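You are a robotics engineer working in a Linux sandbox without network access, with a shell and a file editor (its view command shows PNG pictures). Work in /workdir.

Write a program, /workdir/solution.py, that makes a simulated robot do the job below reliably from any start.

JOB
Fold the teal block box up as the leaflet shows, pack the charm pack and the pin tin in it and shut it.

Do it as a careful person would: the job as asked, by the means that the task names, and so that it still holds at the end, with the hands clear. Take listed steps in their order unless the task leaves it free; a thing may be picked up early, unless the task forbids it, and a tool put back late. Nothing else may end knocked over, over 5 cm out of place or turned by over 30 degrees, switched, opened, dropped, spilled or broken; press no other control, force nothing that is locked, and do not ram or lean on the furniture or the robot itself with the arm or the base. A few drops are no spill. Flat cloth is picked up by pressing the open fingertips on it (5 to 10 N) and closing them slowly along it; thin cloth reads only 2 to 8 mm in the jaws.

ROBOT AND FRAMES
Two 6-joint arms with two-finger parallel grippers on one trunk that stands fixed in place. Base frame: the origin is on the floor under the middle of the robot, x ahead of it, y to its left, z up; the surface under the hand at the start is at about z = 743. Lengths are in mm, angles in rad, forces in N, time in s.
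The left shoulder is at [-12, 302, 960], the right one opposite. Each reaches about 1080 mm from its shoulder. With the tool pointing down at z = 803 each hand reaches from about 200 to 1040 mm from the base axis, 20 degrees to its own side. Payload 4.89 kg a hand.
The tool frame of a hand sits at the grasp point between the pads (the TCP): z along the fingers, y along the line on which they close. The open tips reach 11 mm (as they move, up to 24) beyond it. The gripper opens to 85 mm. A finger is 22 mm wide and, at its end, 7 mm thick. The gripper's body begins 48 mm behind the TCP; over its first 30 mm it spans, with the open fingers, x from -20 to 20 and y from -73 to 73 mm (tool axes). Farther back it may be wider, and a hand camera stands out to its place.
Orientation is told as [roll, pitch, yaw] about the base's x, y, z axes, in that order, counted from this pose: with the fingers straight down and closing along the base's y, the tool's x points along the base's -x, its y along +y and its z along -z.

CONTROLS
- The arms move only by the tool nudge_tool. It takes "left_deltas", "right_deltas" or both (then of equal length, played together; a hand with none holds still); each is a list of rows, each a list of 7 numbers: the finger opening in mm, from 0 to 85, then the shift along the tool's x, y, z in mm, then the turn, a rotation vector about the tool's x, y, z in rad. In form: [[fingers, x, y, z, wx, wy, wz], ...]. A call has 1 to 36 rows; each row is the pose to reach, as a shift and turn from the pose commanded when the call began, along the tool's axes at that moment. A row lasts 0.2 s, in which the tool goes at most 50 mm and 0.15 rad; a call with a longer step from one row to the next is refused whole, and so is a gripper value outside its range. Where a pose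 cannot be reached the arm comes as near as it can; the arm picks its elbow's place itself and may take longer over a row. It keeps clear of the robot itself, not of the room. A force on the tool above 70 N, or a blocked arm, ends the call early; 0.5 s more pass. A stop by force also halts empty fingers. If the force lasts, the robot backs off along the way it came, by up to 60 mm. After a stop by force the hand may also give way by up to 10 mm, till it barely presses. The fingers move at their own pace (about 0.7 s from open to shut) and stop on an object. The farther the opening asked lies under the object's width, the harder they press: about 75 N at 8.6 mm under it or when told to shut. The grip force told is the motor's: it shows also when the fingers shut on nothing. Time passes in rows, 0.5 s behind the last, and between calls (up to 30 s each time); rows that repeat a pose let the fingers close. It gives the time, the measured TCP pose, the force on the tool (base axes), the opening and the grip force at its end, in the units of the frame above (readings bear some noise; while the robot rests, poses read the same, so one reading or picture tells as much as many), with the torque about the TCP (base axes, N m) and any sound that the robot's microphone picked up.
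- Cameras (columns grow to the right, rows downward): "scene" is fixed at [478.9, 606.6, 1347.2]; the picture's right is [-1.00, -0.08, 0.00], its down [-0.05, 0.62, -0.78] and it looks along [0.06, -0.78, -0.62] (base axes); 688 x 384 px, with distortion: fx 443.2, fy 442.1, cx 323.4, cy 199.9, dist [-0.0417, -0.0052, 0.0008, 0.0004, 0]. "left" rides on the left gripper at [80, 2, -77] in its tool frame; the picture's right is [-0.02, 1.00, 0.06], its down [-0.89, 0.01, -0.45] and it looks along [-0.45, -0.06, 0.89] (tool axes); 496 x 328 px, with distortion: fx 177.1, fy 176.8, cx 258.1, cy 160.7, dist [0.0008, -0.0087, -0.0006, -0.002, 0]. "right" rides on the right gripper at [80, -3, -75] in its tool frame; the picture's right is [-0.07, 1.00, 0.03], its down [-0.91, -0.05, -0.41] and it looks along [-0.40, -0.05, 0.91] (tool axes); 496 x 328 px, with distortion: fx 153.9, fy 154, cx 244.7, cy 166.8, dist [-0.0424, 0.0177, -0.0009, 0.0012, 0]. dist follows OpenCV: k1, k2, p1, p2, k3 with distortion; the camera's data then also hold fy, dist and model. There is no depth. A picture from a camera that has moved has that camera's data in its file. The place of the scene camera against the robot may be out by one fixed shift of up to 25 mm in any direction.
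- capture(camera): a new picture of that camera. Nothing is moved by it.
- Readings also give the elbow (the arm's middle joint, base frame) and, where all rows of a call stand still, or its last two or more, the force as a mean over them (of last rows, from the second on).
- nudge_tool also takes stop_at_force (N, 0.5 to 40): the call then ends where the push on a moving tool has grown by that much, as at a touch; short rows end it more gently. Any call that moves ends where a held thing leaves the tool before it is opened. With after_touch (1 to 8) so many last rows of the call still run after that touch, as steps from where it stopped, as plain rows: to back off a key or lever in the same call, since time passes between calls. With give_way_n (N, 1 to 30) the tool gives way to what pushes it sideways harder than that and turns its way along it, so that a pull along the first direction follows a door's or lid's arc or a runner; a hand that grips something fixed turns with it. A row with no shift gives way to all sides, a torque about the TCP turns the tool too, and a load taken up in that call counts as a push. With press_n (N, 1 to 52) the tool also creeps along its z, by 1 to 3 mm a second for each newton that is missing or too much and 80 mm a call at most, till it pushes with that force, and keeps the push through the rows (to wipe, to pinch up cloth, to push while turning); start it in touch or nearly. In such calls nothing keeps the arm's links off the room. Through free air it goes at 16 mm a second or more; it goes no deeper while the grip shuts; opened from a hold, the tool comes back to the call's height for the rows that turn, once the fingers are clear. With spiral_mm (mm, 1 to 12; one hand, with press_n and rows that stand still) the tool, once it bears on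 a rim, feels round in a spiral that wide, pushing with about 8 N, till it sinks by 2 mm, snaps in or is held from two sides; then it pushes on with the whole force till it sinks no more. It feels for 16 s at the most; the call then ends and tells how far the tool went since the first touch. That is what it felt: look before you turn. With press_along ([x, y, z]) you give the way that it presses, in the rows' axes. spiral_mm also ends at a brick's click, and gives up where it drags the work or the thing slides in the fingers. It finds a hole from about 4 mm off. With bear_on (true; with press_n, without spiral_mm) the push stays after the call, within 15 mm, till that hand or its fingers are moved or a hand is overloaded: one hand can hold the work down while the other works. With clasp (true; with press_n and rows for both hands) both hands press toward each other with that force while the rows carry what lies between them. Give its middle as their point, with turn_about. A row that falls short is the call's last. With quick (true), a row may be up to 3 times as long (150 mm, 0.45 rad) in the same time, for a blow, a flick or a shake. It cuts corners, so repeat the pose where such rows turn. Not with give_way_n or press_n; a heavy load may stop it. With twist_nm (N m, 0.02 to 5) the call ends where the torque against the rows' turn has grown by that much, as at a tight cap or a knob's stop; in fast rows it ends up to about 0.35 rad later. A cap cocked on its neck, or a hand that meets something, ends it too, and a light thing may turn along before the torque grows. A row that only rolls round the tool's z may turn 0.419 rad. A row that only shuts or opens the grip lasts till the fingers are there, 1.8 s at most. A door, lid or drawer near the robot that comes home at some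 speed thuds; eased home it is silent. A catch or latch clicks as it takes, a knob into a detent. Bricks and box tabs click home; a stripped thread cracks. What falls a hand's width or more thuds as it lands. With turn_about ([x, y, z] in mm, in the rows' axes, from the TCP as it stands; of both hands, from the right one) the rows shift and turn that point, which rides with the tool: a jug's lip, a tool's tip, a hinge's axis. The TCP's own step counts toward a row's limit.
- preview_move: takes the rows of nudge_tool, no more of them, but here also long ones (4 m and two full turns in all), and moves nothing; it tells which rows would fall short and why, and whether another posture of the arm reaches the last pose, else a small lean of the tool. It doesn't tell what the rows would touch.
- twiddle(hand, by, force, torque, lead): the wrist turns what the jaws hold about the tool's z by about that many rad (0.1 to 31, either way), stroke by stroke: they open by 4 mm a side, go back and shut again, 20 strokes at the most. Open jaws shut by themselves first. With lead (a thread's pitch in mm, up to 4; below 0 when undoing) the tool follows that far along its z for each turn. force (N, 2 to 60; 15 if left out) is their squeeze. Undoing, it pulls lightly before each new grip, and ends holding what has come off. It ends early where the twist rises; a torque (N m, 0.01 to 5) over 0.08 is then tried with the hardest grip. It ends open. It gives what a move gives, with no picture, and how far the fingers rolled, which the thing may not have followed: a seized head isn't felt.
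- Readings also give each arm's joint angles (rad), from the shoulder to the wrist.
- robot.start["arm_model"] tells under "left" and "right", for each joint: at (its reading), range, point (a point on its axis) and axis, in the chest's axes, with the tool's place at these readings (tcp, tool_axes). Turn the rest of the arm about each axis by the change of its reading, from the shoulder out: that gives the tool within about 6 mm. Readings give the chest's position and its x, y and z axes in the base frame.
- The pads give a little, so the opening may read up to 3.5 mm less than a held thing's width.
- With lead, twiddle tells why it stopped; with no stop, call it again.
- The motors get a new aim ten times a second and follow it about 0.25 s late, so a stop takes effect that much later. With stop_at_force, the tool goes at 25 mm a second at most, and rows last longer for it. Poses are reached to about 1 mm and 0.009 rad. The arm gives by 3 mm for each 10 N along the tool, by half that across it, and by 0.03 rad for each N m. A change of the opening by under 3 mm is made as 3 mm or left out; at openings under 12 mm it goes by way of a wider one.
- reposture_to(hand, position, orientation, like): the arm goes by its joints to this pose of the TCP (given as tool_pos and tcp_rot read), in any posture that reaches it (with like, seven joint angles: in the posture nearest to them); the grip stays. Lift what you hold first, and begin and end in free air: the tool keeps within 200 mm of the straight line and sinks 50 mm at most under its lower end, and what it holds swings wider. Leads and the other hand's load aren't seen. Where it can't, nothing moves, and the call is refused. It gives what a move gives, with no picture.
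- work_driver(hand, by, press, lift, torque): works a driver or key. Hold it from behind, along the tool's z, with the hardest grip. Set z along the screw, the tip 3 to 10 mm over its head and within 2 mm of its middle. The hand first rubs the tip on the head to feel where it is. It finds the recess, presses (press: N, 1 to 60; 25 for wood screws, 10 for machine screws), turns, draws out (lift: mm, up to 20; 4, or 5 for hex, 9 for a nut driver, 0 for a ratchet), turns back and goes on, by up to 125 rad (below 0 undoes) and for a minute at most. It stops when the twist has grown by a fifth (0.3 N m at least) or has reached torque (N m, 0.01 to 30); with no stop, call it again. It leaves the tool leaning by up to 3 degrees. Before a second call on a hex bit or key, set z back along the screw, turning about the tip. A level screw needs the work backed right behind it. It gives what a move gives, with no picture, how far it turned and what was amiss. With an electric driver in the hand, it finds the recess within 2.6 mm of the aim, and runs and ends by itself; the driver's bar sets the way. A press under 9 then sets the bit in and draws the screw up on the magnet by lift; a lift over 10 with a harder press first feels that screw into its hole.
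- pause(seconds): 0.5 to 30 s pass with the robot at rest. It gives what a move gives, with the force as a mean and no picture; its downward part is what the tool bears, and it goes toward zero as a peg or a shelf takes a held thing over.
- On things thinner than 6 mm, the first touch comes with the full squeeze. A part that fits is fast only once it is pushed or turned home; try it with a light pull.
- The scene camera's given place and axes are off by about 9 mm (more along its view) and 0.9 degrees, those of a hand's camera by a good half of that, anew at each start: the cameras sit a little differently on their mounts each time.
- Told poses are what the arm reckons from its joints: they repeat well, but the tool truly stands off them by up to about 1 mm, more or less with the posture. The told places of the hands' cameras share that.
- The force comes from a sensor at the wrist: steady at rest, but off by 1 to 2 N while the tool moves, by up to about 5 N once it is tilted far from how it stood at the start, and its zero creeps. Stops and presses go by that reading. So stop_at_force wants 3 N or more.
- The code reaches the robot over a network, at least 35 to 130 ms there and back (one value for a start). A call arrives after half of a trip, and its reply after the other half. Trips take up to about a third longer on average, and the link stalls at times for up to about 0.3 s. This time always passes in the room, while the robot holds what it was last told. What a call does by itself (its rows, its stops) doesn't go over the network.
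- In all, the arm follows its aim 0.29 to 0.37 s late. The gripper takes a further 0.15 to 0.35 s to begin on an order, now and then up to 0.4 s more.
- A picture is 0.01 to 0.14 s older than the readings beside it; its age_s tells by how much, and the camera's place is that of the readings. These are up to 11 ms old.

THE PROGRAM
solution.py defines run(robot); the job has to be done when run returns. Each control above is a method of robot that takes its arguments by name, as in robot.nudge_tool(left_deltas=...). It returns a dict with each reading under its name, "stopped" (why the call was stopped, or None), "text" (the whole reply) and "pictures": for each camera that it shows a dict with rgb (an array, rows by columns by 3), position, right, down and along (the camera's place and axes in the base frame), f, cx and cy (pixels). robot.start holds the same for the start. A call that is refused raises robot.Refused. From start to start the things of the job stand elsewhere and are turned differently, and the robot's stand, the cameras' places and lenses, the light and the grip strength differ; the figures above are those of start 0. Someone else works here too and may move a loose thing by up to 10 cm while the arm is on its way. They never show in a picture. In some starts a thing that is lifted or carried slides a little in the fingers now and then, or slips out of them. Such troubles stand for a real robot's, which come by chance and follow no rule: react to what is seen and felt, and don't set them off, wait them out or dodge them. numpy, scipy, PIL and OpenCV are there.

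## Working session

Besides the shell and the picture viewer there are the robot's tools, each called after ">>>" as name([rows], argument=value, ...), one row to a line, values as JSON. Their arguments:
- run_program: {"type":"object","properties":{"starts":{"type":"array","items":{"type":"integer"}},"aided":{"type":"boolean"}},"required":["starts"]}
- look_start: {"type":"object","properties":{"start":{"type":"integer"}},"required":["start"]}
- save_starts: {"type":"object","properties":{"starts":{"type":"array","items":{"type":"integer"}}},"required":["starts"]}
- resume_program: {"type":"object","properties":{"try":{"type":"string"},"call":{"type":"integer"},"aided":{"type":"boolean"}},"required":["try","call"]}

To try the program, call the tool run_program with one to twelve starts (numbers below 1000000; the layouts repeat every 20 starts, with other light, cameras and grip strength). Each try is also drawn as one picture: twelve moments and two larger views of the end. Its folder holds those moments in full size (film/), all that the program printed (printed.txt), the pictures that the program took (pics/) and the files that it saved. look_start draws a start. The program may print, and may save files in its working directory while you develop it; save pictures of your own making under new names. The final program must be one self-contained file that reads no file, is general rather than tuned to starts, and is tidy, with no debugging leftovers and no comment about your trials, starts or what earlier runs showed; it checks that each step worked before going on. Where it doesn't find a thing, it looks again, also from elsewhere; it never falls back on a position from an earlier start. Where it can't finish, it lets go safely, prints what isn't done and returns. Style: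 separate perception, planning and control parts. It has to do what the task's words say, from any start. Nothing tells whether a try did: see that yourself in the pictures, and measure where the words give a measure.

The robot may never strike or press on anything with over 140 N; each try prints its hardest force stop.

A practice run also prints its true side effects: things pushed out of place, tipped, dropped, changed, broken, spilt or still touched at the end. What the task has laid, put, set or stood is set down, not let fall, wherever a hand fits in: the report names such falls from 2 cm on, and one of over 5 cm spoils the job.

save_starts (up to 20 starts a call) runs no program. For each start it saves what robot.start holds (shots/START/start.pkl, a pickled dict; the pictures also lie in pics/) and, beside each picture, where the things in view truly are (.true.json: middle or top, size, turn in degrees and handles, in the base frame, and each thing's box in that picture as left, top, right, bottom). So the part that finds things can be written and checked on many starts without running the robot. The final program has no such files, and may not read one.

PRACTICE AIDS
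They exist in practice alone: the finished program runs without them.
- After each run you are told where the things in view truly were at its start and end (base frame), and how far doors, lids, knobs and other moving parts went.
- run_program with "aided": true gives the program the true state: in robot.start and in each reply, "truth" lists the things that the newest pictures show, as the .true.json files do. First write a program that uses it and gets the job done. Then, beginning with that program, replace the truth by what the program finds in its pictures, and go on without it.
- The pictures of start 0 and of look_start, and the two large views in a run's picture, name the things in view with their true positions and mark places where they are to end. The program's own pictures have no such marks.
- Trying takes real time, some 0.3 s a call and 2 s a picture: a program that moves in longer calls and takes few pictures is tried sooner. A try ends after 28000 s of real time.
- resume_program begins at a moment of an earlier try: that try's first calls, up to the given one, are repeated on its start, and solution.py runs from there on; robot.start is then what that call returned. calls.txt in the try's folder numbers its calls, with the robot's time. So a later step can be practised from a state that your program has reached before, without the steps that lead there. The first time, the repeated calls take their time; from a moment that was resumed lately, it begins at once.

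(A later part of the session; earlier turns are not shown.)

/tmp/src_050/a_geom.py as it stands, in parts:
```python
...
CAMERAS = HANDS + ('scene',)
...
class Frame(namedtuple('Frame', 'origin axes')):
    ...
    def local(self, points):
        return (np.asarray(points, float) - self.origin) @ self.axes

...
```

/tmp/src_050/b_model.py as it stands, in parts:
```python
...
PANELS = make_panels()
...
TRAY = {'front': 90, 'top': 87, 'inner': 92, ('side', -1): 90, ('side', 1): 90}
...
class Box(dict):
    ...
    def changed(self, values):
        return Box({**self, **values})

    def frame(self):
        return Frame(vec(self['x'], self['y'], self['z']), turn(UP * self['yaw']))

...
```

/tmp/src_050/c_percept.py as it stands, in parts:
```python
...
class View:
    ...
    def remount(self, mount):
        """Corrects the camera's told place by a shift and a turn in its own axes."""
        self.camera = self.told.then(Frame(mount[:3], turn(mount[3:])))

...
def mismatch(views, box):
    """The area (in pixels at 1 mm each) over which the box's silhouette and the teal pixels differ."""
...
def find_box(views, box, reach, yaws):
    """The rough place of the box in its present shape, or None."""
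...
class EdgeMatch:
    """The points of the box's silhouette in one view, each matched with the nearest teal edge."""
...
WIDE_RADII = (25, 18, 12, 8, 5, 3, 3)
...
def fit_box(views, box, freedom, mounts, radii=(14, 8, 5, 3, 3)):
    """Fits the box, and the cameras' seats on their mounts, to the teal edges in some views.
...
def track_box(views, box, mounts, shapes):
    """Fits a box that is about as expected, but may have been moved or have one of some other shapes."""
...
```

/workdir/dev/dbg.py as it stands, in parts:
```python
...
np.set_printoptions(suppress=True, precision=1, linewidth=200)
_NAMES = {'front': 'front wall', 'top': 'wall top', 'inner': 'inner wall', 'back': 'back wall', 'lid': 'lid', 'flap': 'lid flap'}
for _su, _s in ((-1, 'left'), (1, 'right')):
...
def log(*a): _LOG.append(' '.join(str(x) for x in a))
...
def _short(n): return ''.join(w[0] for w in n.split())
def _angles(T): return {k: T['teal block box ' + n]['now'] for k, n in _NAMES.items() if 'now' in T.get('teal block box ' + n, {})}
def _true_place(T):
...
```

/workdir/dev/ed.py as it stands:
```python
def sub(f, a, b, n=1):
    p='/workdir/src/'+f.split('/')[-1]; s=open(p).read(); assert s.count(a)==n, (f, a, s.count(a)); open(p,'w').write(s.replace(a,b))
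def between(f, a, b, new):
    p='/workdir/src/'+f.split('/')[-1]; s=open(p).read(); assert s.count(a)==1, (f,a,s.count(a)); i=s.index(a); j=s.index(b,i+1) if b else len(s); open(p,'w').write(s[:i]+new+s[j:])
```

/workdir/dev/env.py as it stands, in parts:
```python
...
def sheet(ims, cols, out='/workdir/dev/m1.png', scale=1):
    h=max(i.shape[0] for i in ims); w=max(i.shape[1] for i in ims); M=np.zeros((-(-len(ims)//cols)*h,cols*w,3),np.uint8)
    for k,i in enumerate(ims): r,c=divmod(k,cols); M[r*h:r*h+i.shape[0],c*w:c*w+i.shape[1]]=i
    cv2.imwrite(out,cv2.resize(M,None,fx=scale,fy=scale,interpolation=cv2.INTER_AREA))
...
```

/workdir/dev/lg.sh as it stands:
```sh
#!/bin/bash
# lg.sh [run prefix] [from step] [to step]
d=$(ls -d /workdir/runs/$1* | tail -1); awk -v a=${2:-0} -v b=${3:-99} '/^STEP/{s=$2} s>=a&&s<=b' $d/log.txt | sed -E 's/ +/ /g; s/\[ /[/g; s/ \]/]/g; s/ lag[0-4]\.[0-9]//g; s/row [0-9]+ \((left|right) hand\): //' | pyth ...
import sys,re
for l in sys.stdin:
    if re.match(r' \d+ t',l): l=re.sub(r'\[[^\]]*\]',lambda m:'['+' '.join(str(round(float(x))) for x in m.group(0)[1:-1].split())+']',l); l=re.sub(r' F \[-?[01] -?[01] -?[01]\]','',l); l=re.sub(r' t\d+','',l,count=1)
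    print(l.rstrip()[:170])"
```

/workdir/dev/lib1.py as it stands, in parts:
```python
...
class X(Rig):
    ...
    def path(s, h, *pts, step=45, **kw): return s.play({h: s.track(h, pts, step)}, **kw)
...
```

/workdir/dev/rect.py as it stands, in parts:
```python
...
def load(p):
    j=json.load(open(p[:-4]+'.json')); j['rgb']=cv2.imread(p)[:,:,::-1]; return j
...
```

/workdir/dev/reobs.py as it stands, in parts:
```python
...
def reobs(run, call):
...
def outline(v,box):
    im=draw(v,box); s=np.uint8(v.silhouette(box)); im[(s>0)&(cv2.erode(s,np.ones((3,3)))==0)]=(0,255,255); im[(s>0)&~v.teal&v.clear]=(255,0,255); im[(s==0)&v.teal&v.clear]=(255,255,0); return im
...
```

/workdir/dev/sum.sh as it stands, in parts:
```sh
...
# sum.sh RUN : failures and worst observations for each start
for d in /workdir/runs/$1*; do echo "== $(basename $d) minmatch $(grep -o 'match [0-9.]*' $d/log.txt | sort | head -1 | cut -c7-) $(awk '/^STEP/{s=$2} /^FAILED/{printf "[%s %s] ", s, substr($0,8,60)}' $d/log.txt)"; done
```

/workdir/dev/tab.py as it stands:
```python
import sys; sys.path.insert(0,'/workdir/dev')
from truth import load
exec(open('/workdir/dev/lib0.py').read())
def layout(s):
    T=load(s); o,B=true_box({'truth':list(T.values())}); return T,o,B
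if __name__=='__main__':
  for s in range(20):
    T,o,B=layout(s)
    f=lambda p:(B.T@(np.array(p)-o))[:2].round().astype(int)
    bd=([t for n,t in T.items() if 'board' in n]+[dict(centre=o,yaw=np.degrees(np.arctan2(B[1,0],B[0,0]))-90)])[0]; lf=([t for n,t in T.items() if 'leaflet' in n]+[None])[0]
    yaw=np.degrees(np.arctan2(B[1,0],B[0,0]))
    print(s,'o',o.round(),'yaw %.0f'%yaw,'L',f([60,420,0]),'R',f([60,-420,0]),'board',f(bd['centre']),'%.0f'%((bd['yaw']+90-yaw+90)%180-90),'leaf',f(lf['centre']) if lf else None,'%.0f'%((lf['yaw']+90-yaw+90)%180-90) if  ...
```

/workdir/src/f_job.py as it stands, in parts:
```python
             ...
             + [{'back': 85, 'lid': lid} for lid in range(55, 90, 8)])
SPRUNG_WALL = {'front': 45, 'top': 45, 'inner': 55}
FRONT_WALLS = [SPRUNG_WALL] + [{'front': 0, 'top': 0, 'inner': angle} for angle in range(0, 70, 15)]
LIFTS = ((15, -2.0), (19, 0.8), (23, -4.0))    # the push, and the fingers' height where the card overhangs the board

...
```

```bash
cd /workdir && dev/lg.sh 053_start219 7 7 | head -50; dev/lg.sh 053_start16 14 14 | head -34
```

```text
STEP 7 roll the front wall over and lock it call 130
 131 r14 [1 -209 99]
 132 r5 [1 -210 3]
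 133 r8 [1 -209 -1] FELT
 134 r3 [1 -203 -1] F [-1 -4 2]
 135 r1 [1 -202 -1] F [-1 -11 2]
 136 r1 [1 -202 -1] lag5.3 F [-1 -15 3]
 137 r2 [1 -189 34] lag5.6 F [-1 -13 7] wt=16 iw=25
 138 r5 [-1 -215 45] wt=1 iw=23
 139 r14 [0 -219 4]
 140 r16 [1 -84 64] F [0 -2 6] fw=90 wt=12 iw=42 lfe=90 rfe=90
 141 r6 [1 -79 59] lag11.5 F [-2 1 21] wt=51
 142 r7 [0 -186 98] fw=47 wt=24 iw=29 lfe=87 rfe=88
 match 0.78 cpu 0.2
 OBS 145 err [0.3 -0.6 -0.2] 0.2 fw 42/47 wt 46/24 iw 56/29 lbe 94/90 lfe 90/87 rbe 91/88
 146 l4 [-2 15 97] lag22.3
 147 l14 [0 15 106] r14 [-35 -185 100] w56.0/56 g0
 match 0.82 cpu 0.2
 OBS 150 err [0.3 -1.1 -0.2] 0.1 wt 47/24 iw 56/29 lbe 94/90 lfe 91/87 rbe 93/88
 151 l5 [0 15 8]
 152 l4 [0 15 6] F [-13 1 41]
 153 l4 [0 15 6] F [-5 -1 45]
 154 r8 [-36 -109 53] F [-1 -2 3] w56.3/56 g0 fw=75 wt=32 iw=35
 155 r18 [-36 -81 18] w13.3/13 g2 fw=90 wt=58 iw=115 lfe=90 rfe=90 the held thing left the tool
 156 r1 [-35 -82 17] F [-1 3 3] w12.9/13 g1 iw=117
 157 r1 [-35 -83 16] F [-2 1 3] w9.1/4 g18 iw=120
 158 l4 [-2 16 98] lag22.2 F [0 0 -2]
 159 l13 [62 -92 96]
 160 l2 [62 -92 67]
 161 l4 [63 -92 61] lag6.3 F [-8 2 32] wt=60
 162 l4 [63 -92 61] F [-2 0 36]
 163 r1 [-35 -82 17] w24.5/24 g0 iw=106
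 164 l3 [61 -91 92] lag19.2 wt=58
 165 l3 [60 -92 170] F [0 0 -2] r3 [-34 -83 93] w24.1/24 g2 wt=48 tilt11
 match 0.30 cpu 0.5
 OBS 168 err [-0.6 10.9 -40.2] -0.1 wt 87/48 iw 92/107 lbe 94/89 rbe 93/88
FAILED the box does not look as it should
 169 l2 [60 -91 170] lag9.5 F [-1 0 -2] tilt11
 170 r2 [-34 -83 110] w24.1/24 g2 tilt13
 match 0.24 cpu 0.5
 OBS 173 err [-0.5 12.3 -50.2] -0.4 wt 87/48 iw 92/106 lbe 94/89 rbe 93/88
 174 l6 [0 15 107] r6 [-34 -185 101] w56.0/56 g0 fw=52 wt=34 iw=71 lfe=87 rfe=88
 match 0.76 cpu 0.7
 OBS 177 err [1. -2.7 -0.2] -0.1 wt 40/34 iw 58/71 lbe 95/89 lfe 91/87 rbe 95/88
 178 l3 [0 15 106] r3 [-19 -185 103] w56.0/56 g0
 match 0.80 cpu 0.2
 OBS 181 err [0.7 -1.3 -0.2] 0.0 wt 42/34 iw 63/71 lbe 95/89 lfe 91/87 rbe 96/88
 182 l5 [0 14 9]
 183 l4 [0 14 5] F [-14 2 41]
 184 l4 [0 14 5] F [-4 -1 44]
STEP 14 shut the box call 329
 330 l16 [1 358 137] r16 [0 -111 105] F [-2 0 0]
 match 0.72 cpu 0.2
 OBS 333 err [-1.4 -4. -0.6] 0.4 lf 42/52 llw 100/97
 334 r5 [0 -100 44] F [-2 0 0]
 335 l6 [2 343 10]
 336 l28 [2 15 120] bw=91 l=48
 337 r5 [0 -152 130] F [-2 0 -1] w42.5/42 g0
 338 l6 [2 -5 91] F [0 0 2] l=68
 match 0.86 cpu 0.4
 OBS 341 err [-0.7 -0.5 -0.6] 0.4 lf 48/52 llw 102/97
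 342 r4 [0 -73 128] F [-2 -1 0] w42.5/42 g0
 343 r4 [1 -73 107] w42.5/42 g0 l=69 lf=56
 344 l7 [1 110 42]
 345 l2 [2 100 43]
 346 r17 [0 -58 85] lag10.1 F [-6 1 17] w43.3/42 g6 bw=87 l=78 lf=91
 347 r4 [1 -75 86] lag10.2 F [-2 7 18] w43.7/42 g9 bw=91 l=74 lf=95
 348 r9 [2 -75 86] lag44.3 F [-4 0 4] w42.9/42 g2 wt=92 iw=87 FELT
 349 l3 [2 130 117] bw=88 l=77 lf=92
 350 r4 [2 -74 185] F [-2 -1 0] w42.5/42 g0
 351 l23 [21 165 154] r23 [-59 -156 156]
 match 0.90 cpu 0.4
 OBS 354 err [-0.4 0.8 -0.6] 0.1 wt 87/92 llw 103/97
FAILED the lid does not stay down
 355 l2 [18 180 164] lbe=93
 356 r2 [-59 -141 166]
 match 0.92 cpu 0.4
 OBS 359 err [-0.5 0.4 -0.6] -0.0 wt 87/92 llw 105/97 lbe 87/93
 360 l24 [1 358 137] r24 [0 -111 105] F [-2 -1 0]
 match 0.87 cpu 0.4
 OBS 363 err [-0.4 0. -0.6] 0.1 wt 87/92 llw 105/97
 364 r5 [1 -100 45] F [-2 0 0]
 365 l6 [1 343 11]
 366 l28 [0 16 121]
```

```bash
cd /workdir && sed -n '/^Fit = /,/^def find_board/p' src/c_percept.py; grep -n "^def \|^class " src/c_percept.py
```

```text
Fit = namedtuple('Fit', 'box mounts match')

WIDE_RADII = (25, 18, 12, 8, 5, 3, 3)
TOLD_MOUNTS = Mounts(np.zeros((3, 6)), np.diag(np.repeat((5, 0.5, 5, 0.5, 15, 1), 3)))


def fit_box(views, box, freedom, mounts, radii=(14, 8, 5, 3, 3)):
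    """Fits the box, and the cameras' seats on their mounts, to the teal edges in some views.

    freedom gives the expected error of each value of the box that may change, and the columns of
    the mounts' spread are their independent errors. The match is the share of edges that fit.
    """
    count = len(freedom)
    prior = vec([box[key] for key in freedom], mounts.values.ravel())
    spread = block_diag(np.diag(list(freedom.values())), mounts.spread)

    def apply(offset):
        values = prior + spread @ offset
        seats = values[count:].reshape(-1, 6)
        for view in views:
            view.remount(seats[CAMERAS.index(view.name)])
        return box.changed(dict(zip(freedom, values))), seats

    def errors(offset):
        frames = apply(offset)[0].placements()
        return np.hstack([match.errors(frames) for match in matches])

    offset, identity = np.zeros(len(prior)), np.eye(len(prior))
    for radius in radii:
        state = apply(offset)[0]
        matches = [EdgeMatch(view, state, radius) for view in views]
        residual = errors(offset)
        slopes = np.column_stack([(errors(offset + 0.01 * row) - residual) / 0.01 for row in identity])
        step = np.zeros(len(prior))
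        for _ in range(6):
            weights = 0.25 / (1 + ((residual + slopes @ step) / (0.5 * radius)) ** 2)
            certainty = slopes.T * weights @ slopes + identity
            step = -np.linalg.solve(certainty, slopes.T * weights @ residual + offset)
        offset = offset + step
    match = np.count_nonzero(np.abs(errors(offset)) < 2.5) / max(40, sum(match.expected for match in matches))
    variance = (spread @ np.linalg.solve(certainty, spread.T))[count:, count:] + (0.12 * TOLD_MOUNTS.spread) ** 2
    state, seats = apply(offset)
    return Fit(state, Mounts(seats, np.linalg.cholesky(variance)), match)


def track_box(views, box, mounts, shapes):
    """Fits a box that is about as expected, but may have been moved or have one of some other shapes."""
    def fitted(box, *radii):
        locked = TRAY if box['inner'] == TRAY['inner'] else {}
        loose = {name: 6.0 for name in PANELS if box[name] and name not in locked}
        return fit_box(views, box, {'x': 6.0, 'y': 6.0, 'yaw': 2.5, **loose}, mounts, *radii)

    fit = fitted(box)
    if fit.match < 0.7:
        found = find_box(views, box, 160, box['yaw'] + np.arange(-60, 61, 3)) or box
        fit = max(fit, fitted(found, WIDE_RADII), key=lambda fit: fit.match)
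    if shapes:
        places = (box, fit.box)
        rival = min((place.changed(shape) for place, shape in product(places, shapes)), key=partial(mismatch, views))
        if mismatch(views, rival) < min(mismatch(views, place) for place in places) - 400:
            fit = fitted(rival)
    return fit


3:def read_pose(reply, hand):
8:class View:
94:def mismatch(views, box):
103:def search_plane(views, images, shape, middle, reach, yaws, cell):
131:def find_box(views, box, reach, yaws):
140:def find_board(views, box):
150:def item_pixels(view, kind):
157:def item_shape(kind):
164:def find_item(views, kind, middle, reach):
183:class EdgeMatch:
239:def fit_box(views, box, freedom, mounts, radii=(14, 8, 5, 3, 3)):
278:def track_box(views, box, mounts, shapes):
```

```bash
cd /workdir && sed -n '8,102p;183,233p' src/c_percept.py; cat dev/reobs.py
```

```text
class View:
    """An undistorted picture, with its camera and the pixels that the robot doesn't hide."""

    NEAREST = 25.0

    def __init__(self, name, picture, mount, robot_balls):
        self.name = name
        self.lens = np.array([[picture['f'], 0, picture['cx']],
                              [0, picture.get('fy', picture['f']), picture['cy']], [0, 0, 1]])
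        self.told = Frame(vec(picture['position']), Rotation.from_matrix(
            np.c_[picture['right'], picture['down'], picture['along']]).as_matrix())
        self.remount(mount)
        rgb = np.ascontiguousarray(picture['rgb'], np.float32)
        self.shape = rgb.shape[:2]
        maps = cv2.initUndistortRectifyMap(self.lens, vec(picture.get('dist', np.zeros(5))), None,
                                           self.lens, self.shape[::-1], cv2.CV_32FC1)
        self.rgb = cv2.GaussianBlur(cv2.remap(rgb, *maps, cv2.INTER_LINEAR), (0, 0), 0.7)
        covered = cv2.remap(np.ones(self.shape, np.float32), *maps, cv2.INTER_LINEAR) > 0.99
        self.clear = covered & ~self.hidden_by(robot_balls)
        red, green, blue = cv2.split(self.rgb)
        self.tealness = green - red
        self.teal = (self.tealness > 0.2 * (green + red) + 3) & (blue < 1.7 * green) & (blue > 0.6 * green)

    def remount(self, mount):
        """Corrects the camera's told place by a shift and a turn in its own axes."""
        self.camera = self.told.then(Frame(mount[:3], turn(mount[3:])))

    @cached_property
    def colours(self):
        """Red, green and blue without the picture's colour cast; most of the bench is grey."""
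        pixels = self.rgb[self.clear & ~self.teal] + 1
        tints = pixels / pixels.mean(1, keepdims=True)
        return cv2.split(self.rgb / np.median(np.vstack([np.ones(3), tints[np.ptp(tints, axis=1) < 0.3]]), axis=0))

    def rays(self, pixels):
        flat = (np.asarray(pixels, float) - self.lens[:2, 2]) / np.diag(self.lens)[:2]
        return unit(at_height(flat, 1.0)) @ self.camera.axes.T

    def hidden_by(self, balls):
        rows, columns = np.mgrid[1.5:self.shape[0]:4, 1.5:self.shape[1]:4]
        offsets = balls[:, :3] - self.camera.origin
        reach = np.sqrt(np.maximum(1, (offsets ** 2).sum(1) - (balls[:, 3] + 4) ** 2))
        hit = (self.rays(np.c_[columns.ravel(), rows.ravel()]) @ offsets.T > reach).any(1)
        hit = cv2.dilate(np.uint8(hit.reshape(rows.shape)), np.ones((3, 3), np.uint8))
        return cv2.resize(hit, self.shape[::-1], interpolation=cv2.INTER_NEAREST) > 0

    def project(self, points):
        """Pixels of points in the room; those behind the camera land far outside the picture."""
        local = self.camera.local(points)
        depth = local[..., 2:]
        pixels = local[..., :2] / np.maximum(depth, 1) * np.diag(self.lens)[:2] + self.lens[:2, 2]
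        return np.where(depth > self.NEAREST - 1, pixels, -1e4)

    def on_plane(self, pixels, z):
        rays = self.rays(pixels)
        return self.camera.origin + rays * ((z - self.camera.origin[2]) / np.minimum(rays[:, 2:], -1e-3))

    def sample(self, image, pixels):
        """An image's values at an array of pixels, and zero outside it."""
        pixels = np.float32(np.clip(pixels, -99, 9999))
        grid = pixels.reshape(len(pixels), -1, 2)
        return cv2.remap(np.float32(image), grid, None, cv2.INTER_LINEAR).reshape(pixels.shape[:-1])

    def render(self, polygons):
        """The pixels that flat polygons in the room cover."""
        mask = np.zeros(self.shape, np.uint8)
        for polygon in polygons:
            depth = self.camera.local(polygon)[:, 2] - self.NEAREST
            kept = []
            for a, b, da, db in zip(polygon, np.roll(polygon, -1, axis=0), depth, np.roll(depth, -1)):
                kept += [a] * int(da > 0) + ([a + (b - a) * da / (da - db)] if da * db < 0 else [])
            if kept:
                cv2.fillPoly(mask, [np.int32(self.project(np.array(kept)) * 8)], 1, shift=3)
        return mask

    def face_heights(self, frames):
        """For each panel, the height in the flat blank of the face that is turned to the camera."""
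        return {name: CARD * (frames[name].local(self.camera.origin)[2] > CARD / 2) for name in PANELS}

    def silhouette(self, box):
        frames = box.placements()
        heights = self.face_heights(frames)
        mask = self.render(frames[name](at_height(PANELS[name].outline, heights[name])) for name in PANELS)
        return cv2.morphologyEx(mask, cv2.MORPH_CLOSE, np.ones((3, 3), np.uint8)) > 0


def mismatch(views, box):
    """The area (in pixels at 1 mm each) over which the box's silhouette and the teal pixels differ."""
    total = 0.0
    for view in views:
        scale = min(2.0, np.linalg.norm(view.camera.origin - box.frame().origin) / view.lens[0, 0])
        total += scale ** 2 * np.count_nonzero((view.silhouette(box) ^ view.teal) & view.clear)
    return total


class EdgeMatch:
    """The points of the box's silhouette in one view, each matched with the nearest teal edge."""

    def __init__(self, view, box, radius):
        self.view = view
        frames = box.placements()
        heights = view.face_heights(frames)
        self.flat = {name: at_height(EDGES[name][0], heights[name]) for name in PANELS}
        self.kept = slice(None)
        points = self.points(frames)
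        outward = np.vstack([at_height(EDGES[name][1], 0) @ frames[name].axes.T for name in PANELS])
        sideways = np.vstack([np.cross(UP, at_height(EDGES[name][1], 0)) @ frames[name].axes.T for name in PANELS])
        pixels = view.project(points)
        normals = unit((view.project(points + sideways) - pixels)[:, ::-1] * (1, -1) + 1e-9)
        normals *= np.sign(((view.project(points + outward) - pixels) * normals).sum(1))[:, None]
        scale = np.maximum(view.camera.local(points)[:, 2], 1) / view.lens[0, 0]

        def along(image, offsets):
            return view.sample(image, pixels[:, None] + normals[:, None] * np.asarray(offsets)[..., None])

        model = view.silhouette(box)
        visible = ((along(model, [2.5, 4.5]) < 0.3).all(1) & (along(model, [-2, -4]) > 0.7).all(1)
                   & (along(view.clear, [-4, 0, 4]) > 0.99).all(1))
        offsets = np.arange(-40, 40.1, 0.5)
        teal = along(view.teal, offsets) > 0.5
        middles = offsets[:-1] + 0.25
        distance = np.where(teal[:, :-1] & ~teal[:, 1:], np.abs(middles), np.inf)
        shift = middles[distance.argmin(1)]
        window = np.arange(-3.5, 3.6, 0.5)
        for _ in range(2):
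            profile = along(view.tealness, shift[:, None] + window)
            inside, outside = profile[:, :2].mean(1), profile[:, -2:].mean(1)
            share = np.clip((profile - outside[:, None]) / np.maximum(inside - outside, 1)[:, None], 0, 1)
            shift += np.clip(share.mean(1) - 0.5, -0.2, 0.2) * len(window) * 0.5
        self.kept = (visible & (distance.min(1) < 2 + radius / scale) & (inside - outside > 8)
                     & (along(view.clear, shift[:, None] + 3)[:, 0] > 0.99))
        self.expected = int(visible.sum())
        self.normals, self.scale = normals[self.kept], scale[self.kept]
        self.found = (pixels + normals * shift[:, None])[self.kept]

    def points(self, frames):
        return np.vstack([frames[name](self.flat[name]) for name in PANELS])[self.kept]

    def errors(self, frames):
        """How far the model's points lie from their edges, in units of the expected scatter."""
        pixels = ((self.view.project(self.points(frames)) - self.found) * self.normals).sum(1)
        return pixels / np.hypot(0.4, 0.6 / self.scale)


Mounts = namedtuple('Mounts', 'values spread')
Fit = namedtuple('Fit', 'box mounts match')
"""reobs.py run call : redo an observation offline and draw it"""
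exec(open('/workdir/dev/env.py').read()); import json
def reobs(run, call):
    D=glob.glob(f'/workdir/runs/{run}*')[0]; d=pickle.load(open(D+'/states.pkl','rb'))
    i=[s[0]+3 for s in d['seen']].index(call); n,box,a,rep,m=d['seen'][i]; m=Mounts(*m)
    arms={h:Arm(d['start'],h) for h in HANDS}; best=None
    F={c:sorted(glob.glob(D+f'/pics/*_{c}.png')) for c in CAMERAS}
    caps=[int(l.split()[0].rstrip(':.')) for l in open(D+'/calls.txt') if 'capture' in l and l.split()[0].rstrip(':.').isdigit()]
    k=(caps.index(call)-len(caps))//3
    pics={c:{**json.load(open(F[c][k][:-4]+'.json')),'rgb':cv2.imread(F[c][k])[:,:,::-1]} for c in CAMERAS}
    box=Box(box).changed(a[0] if a and a[0] else {})
    return mkviews(arms,rep,pics,m),box,m,(a[1] if len(a)>1 else ())
def outline(v,box):
    im=draw(v,box); s=np.uint8(v.silhouette(box)); im[(s>0)&(cv2.erode(s,np.ones((3,3)))==0)]=(0,255,255); im[(s>0)&~v.teal&v.clear]=(255,0,255); im[(s==0)&v.teal&v.clear]=(255,255,0); return im
if __name__=='__main__':
    views,box,m,o=reobs(sys.argv[1],int(sys.argv[2])); f=track_box(views,box,m,()); g=track_box(views,box,m,o)
    print(f.match,[round(mismatch([v],f.box)) for v in views],g.match,[round(mismatch([v],g.box)) for v in views])
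    sheet([outline(v,f.box)[:328,:496] for v in views],3)
```

```bash
cd /workdir && cat > /tmp/e.py <<'E'
import sys; sys.path.insert(0,'dev')
from ed import *
between('c_percept.py','def track_box',None,'''def track_box(views, box, mounts, shapes):
    """Fits a box that is about as expected, but may have been moved or have one of some other shapes."""
    def fitted(box, *radii):
        locked = TRAY if box['inner'] == TRAY['inner'] else {}
        loose = {name: 6.0 for name in PANELS if box[name] and name not in locked}
        fit = fit_box(views, box, {'x': 6.0, 'y': 6.0, 'yaw': 2.5, **loose}, mounts, *radii)
        return mismatch(views, fit.box), fit

    error, fit = fitted(box)
    if fit.match < 0.7:
        found = find_box(views, box, 160, box['yaw'] + np.arange(-60, 61, 3)) or box
        error, fit = max((error, fit), fitted(found, WIDE_RADII), key=lambda option: option[1].match)
    if shapes:
        for view in views:
            view.remount(mounts.values[CAMERAS.index(view.name)])
        rivals = (place.changed(shape) for place, shape in product((box, fit.box), shapes))
        rival_error, rival = fitted(min(rivals, key=partial(mismatch, views)))
        if rival_error < error - 150:
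            fit = rival
    return fit


''')
sub('f_job.py','''SPRUNG_WALL = {'front': 45, 'top': 45, 'inner': 55}
FRONT_WALLS = [SPRUNG_WALL] + [{'front': 0, 'top': 0, 'inner': angle} for angle in range(0, 70, 15)]
''','''SPRUNG_WALL = {'front': 48, 'top': 44, 'inner': 30}
FRONT_WALLS = [{'front': front, 'top': top, 'inner': inner}
               for (front, top), inner in product(((0, 0), (42, 10), (50, 44)), range(0, 80, 12))]
''')
E
python3 /tmp/e.py; cat > dev/t6.py <<'E'
"""step-7 observations redone offline"""
exec(open('/workdir/dev/reobs.py').read().split("if __name__")[0])
import re
for run in sys.argv[1:]:
    D=glob.glob(f'/workdir/runs/{run}')[0]; d=pickle.load(open(D+'/states.pkl','rb')); L=open(D+'/log.txt').read(); L=L[L.index('STEP 7'):]; L=L[:L.index('END')]
    for c in map(int,re.findall(r'OBS (\d+)',L)):
        try: views,box,m,o=reobs(run,c)
        except Exception as e: continue
        if box['inner']==55: box=box.changed(SPRUNG_WALL)
        f=track_box(views,box,m,FRONT_WALLS); T=d['true'][c]; t=T['teal block box']
        A=[T.get('teal block box '+n,{}) for n in('front wall','wall top','inner wall')]
        print(run[4:],c,'%.2f'%f.match,((f.box.frame().origin-t['centre'])@f.box.frame().axes)[:2],[round(f.box[k]) for k in('front','top','inner')],[round([v for k,v in a.items() if 'turned' in k or k in('angle','value','at')][0]) if a else None for a in A])
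E
grep -n "_angles" -A4 dev/dbg.py | head -12; ls runs/053_start204/pics | wc -l
```

```text
18:def _angles(T): return {k: T['teal block box ' + n]['now'] for k, n in _NAMES.items() if 'now' in T.get('teal block box ' + n, {})}
19-def _true_place(T):
20-    piv = {'back wall': (0, 86.5), 'front wall': (0, -86.5), 'left side': (-81.5, 0), 'right side': (81.5, 0)}
21-    A = [(0, 0)]; b = T['teal block box']; B = [b['centre'][:2]]
22-    for n, uv in piv.items():
--
40:        A = _angles(s.T); ch = ['%s=%.0f' % (_short(_NAMES[n]), a) for n, a in A.items() if abs(a - s.prev.get(n, 0)) > 1.5]
41-        s.prev.update({n: a for n, a in A.items() if abs(a - s.prev.get(n, 0)) > 1.5}); tilt = s.T.get('teal block box', {}).get('tilt') or 0
42-        log('  ', s.n, 't%.0f' % r['time_s'], *o, *ch, 'tilt%s' % tilt if tilt > 1 else '', r.get('heard') or '', (r['stopped'] or '').replace('the force on the tool changed by as much as was asked', 'FELT;').split(';')[0][11:90])
43-        return r
44-def _report(job, tag):
--
162
```

```bash
cd /workdir && sed -i "s/\[round(\[v for k,v in a.items().*for a in A\])/[round(a.get('now',-99)) for a in A])/; s/-t\['centre'\])@f.box.frame().axes)\[:2\]/-vec(_true_place(T)[0],0)[:3])@f.box.frame().axes)[:2]/" dev/t6.py && sed -n 19,29p dev/dbg.py | tail -6; sed -i "s/^import re/import re; src=open('\/workdir\/dev\/dbg.py').read(); exec(src[src.index('def _true_place'):src.index('class Spy')])/" dev/t6.py; python3 dev/t6.py 053_start204 053_start219 053_start16 053_start201 053_start205 050_start12 2>&1 | tail -50
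```

```text
    A = np.array(A, float); B = np.array(B); a = A - A.mean(0); c = B - B.mean(0)
    th = np.degrees(np.arctan2((a[:, 0] * c[:, 1] - a[:, 1] * c[:, 0]).sum(), (a * c).sum()))
    return vec(B.mean(0) - turn(UP * th)[:2, :2] @ A.mean(0), b['foot_top_z'][0]), th
class Spy:
    def __init__(s, robot, first):
        s.r = robot; s.start = robot.start; s.Refused = robot.Refused; s.n = first; s.T = _things(robot.start); s.job = None; s.prev = {}
start204 147 1.00 [-1.6  3.7] [46, 36, 23] [47, 31, 25]
start204 162 0.49 [12.3 17.3] [47, 43, 11] [88, 65, 88]
start204 167 0.42 [14.9 -0.4] [90, 87, 92] [87, 65, 88]
start204 171 0.85 [-2.5 -1.3] [54, 45, 61] [52, 47, 66]
start204 175 0.88 [-0.7  0.6] [52, 44, 60] [52, 47, 66]
start204 192 0.42 [18.3 13.8] [47, 43, 11] [89, 51, 108]
start204 197 0.36 [22.5  8.7] [90, 87, 92] [88, 50, 108]
start204 201 0.88 [-0.5  1.5] [52, 54, 61] [52, 28, 73]
start204 205 0.86 [ 0.2 -6.1] [90, 87, 92] [52, 28, 73]
start204 223 0.44 [14.2 14.9] [58, 47, 14] [89, 42, 112]
start204 228 0.43 [15.7 23.4] [72, 43, 10] [89, 42, 112]
start219 145 0.70 [ 0.5 -0.2] [43, 42, 28] [47, 24, 29]
start219 150 0.80 [ 0.4 -1.2] [46, 48, 0] [47, 24, 29]
start219 168 0.30 [17.2  5.4] [90, 87, 92] [88, 48, 107]
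start219 173 0.38 [21.3  6.6] [48, 43, 60] [88, 48, 106]
start219 177 0.75 [ 0.9 -1.6] [52, 39, 74] [52, 34, 71]
start219 181 0.80 [ 0.7 -1.3] [52, 42, 63] [52, 34, 71]
start219 199 0.33 [16.8  1.4] [90, 87, 92] [87, 36, 108]
start219 204 0.27 [17.7 -1.5] [90, 87, 92] [87, 38, 107]
start219 208 0.77 [ 0.1 -1.1] [51, 43, 74] [52, 35, 72]
start219 212 0.78 [ 1.2 -0.8] [51, 46, 71] [52, 35, 72]
start219 230 0.37 [21.9 13.9] [90, 87, 92] [76, 5, 116]
start219 237 0.91 [ 1.  -0.4] [48, 42, 56] [52, -99, 71]
start16 129 0.97 [-1.3  0.6] [0, 0, 0] [0, 0, 0]
start16 146 0.83 [-0.8  1.4] [43, 4, 45] [44, 9, 37]
start16 151 0.82 [-0.8  1.1] [42, 14, 56] [44, 9, 37]
start16 169 0.89 [-1.5 -1.4] [90, 87, 92] [90, 88, 91]
start201 146 0.93 [-0.6  0.8] [49, 41, 28] [47, 43, 27]
start201 151 0.93 [-0.7 -0.1] [48, 49, 58] [47, 43, 27]
start201 169 0.94 [-1.6  0.7] [90, 87, 92] [90, 94, 85]
start205 148 0.96 [-0.5 -0.3] [49, 40, 28] [47, 27, 28]
start205 153 0.96 [ 0.4 -0.6] [48, 23, 40] [47, 27, 28]
start205 170 0.90 [-0.9 -0.4] [90, 87, 92] [90, 83, 96]
start12 148 0.93 [ 0.2 -0. ] [49, 44, 24] [51, -99, 70]
start12 153 0.87 [-0.1 -0.3] [48, 46, 56] [51, 28, 70]
start12 157 0.94 [0.6 1.3] [50, 47, 55] [51, 28, 70]
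start12 169 0.94 [ 0.4 -0.2] [50, 44, 72] [52, 30, 70]
start12 174 0.90 [ 0.4 -0.2] [48, 55, 57] [52, 30, 70]
start12 178 0.95 [0.8 1.8] [51, 50, 52] [52, 30, 70]
start12 189 0.94 [ 0.5 -0.1] [51, 44, 12] [52, 31, 70]
start12 194 0.93 [ 0.2 -0.1] [50, 46, 55] [52, 31, 70]
```

```bash
cd /workdir && cat > /tmp/v.py <<'E'
exec(open('/workdir/dev/reobs.py').read().split("if __name__")[0])
ims=[]
for c,sh in ((147,SPRUNG_WALL),(205,{})):
    views,box,m,o=reobs('053_start204',c); box=box.changed(sh); f=track_box(views,box,m,FRONT_WALLS)
    print(c,box.frame().local(f.box.frame().origin),[box[k] for k in('front','top','inner')],[EdgeMatch(v,f.box,3).expected for v in views],mismatch(views,f.box),[round(mismatch(views,box.changed(s))) for s in FRONT_WALLS[-7:]])
    ims+=[outline(v,f.box)[:328,96*(v.name=='scene'):][:,:496] for v in views]
sheet(ims,3)
E
python3 /tmp/v.py; grep -n "def sheet" -A4 dev/env.py | cut -c1-200; grep "OBS" runs/053_start204/log.txt | sed -n '10,15p' | cut -c1-80
```

```text
147 [0.3 5.1 0. ] [48, 44, 30] [26, 18, 77] 35672.91214241056 [38277, 37741, 37878, 38240, 38624, 40488, 42831]
205 [ 0.5 -7.1  0. ] [90, 87, 92] [109, 151, 81] 11405.575656408024 [17446, 16530, 15083, 13307, 11488, 10820, 10812]
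17:def sheet(ims, cols, out='/workdir/dev/m1.png', scale=1):
18-    h=max(i.shape[0] for i in ims); w=max(i.shape[1] for i in ims); M=np.zeros((-(-len(ims)//cols)*h,cols*w,3),np.uint8)
19-    for k,i in enumerate(ims): r,c=divmod(k,cols); M[r*h:r*h+i.shape[0],c*w:c*w+i.shape[1]]=i
20-    cv2.imwrite(out,cv2.resize(M,None,fx=scale,fy=scale,interpolation=cv2.INTER_AREA))
21-import os
   OBS 114 err [ 0.5 -0.6 -0.1] -0.1 lbe 90/98
   OBS 121 err [-1.8 -0.4 -0.1] 0.2
   OBS 131 err [-0.8  0.2 -0.1] 0.2
   OBS 147 err [-2.1  3.6 -0.1] 0.1 wt 43/31 iw 55/25
   OBS 162 err [ 12.    1.  -29.1] 2.2 wt 87/65 iw 92/88
   OBS 167 err [ 13.7   2.3 -35.1] 2.3 wt 87/65 iw 92/88
```

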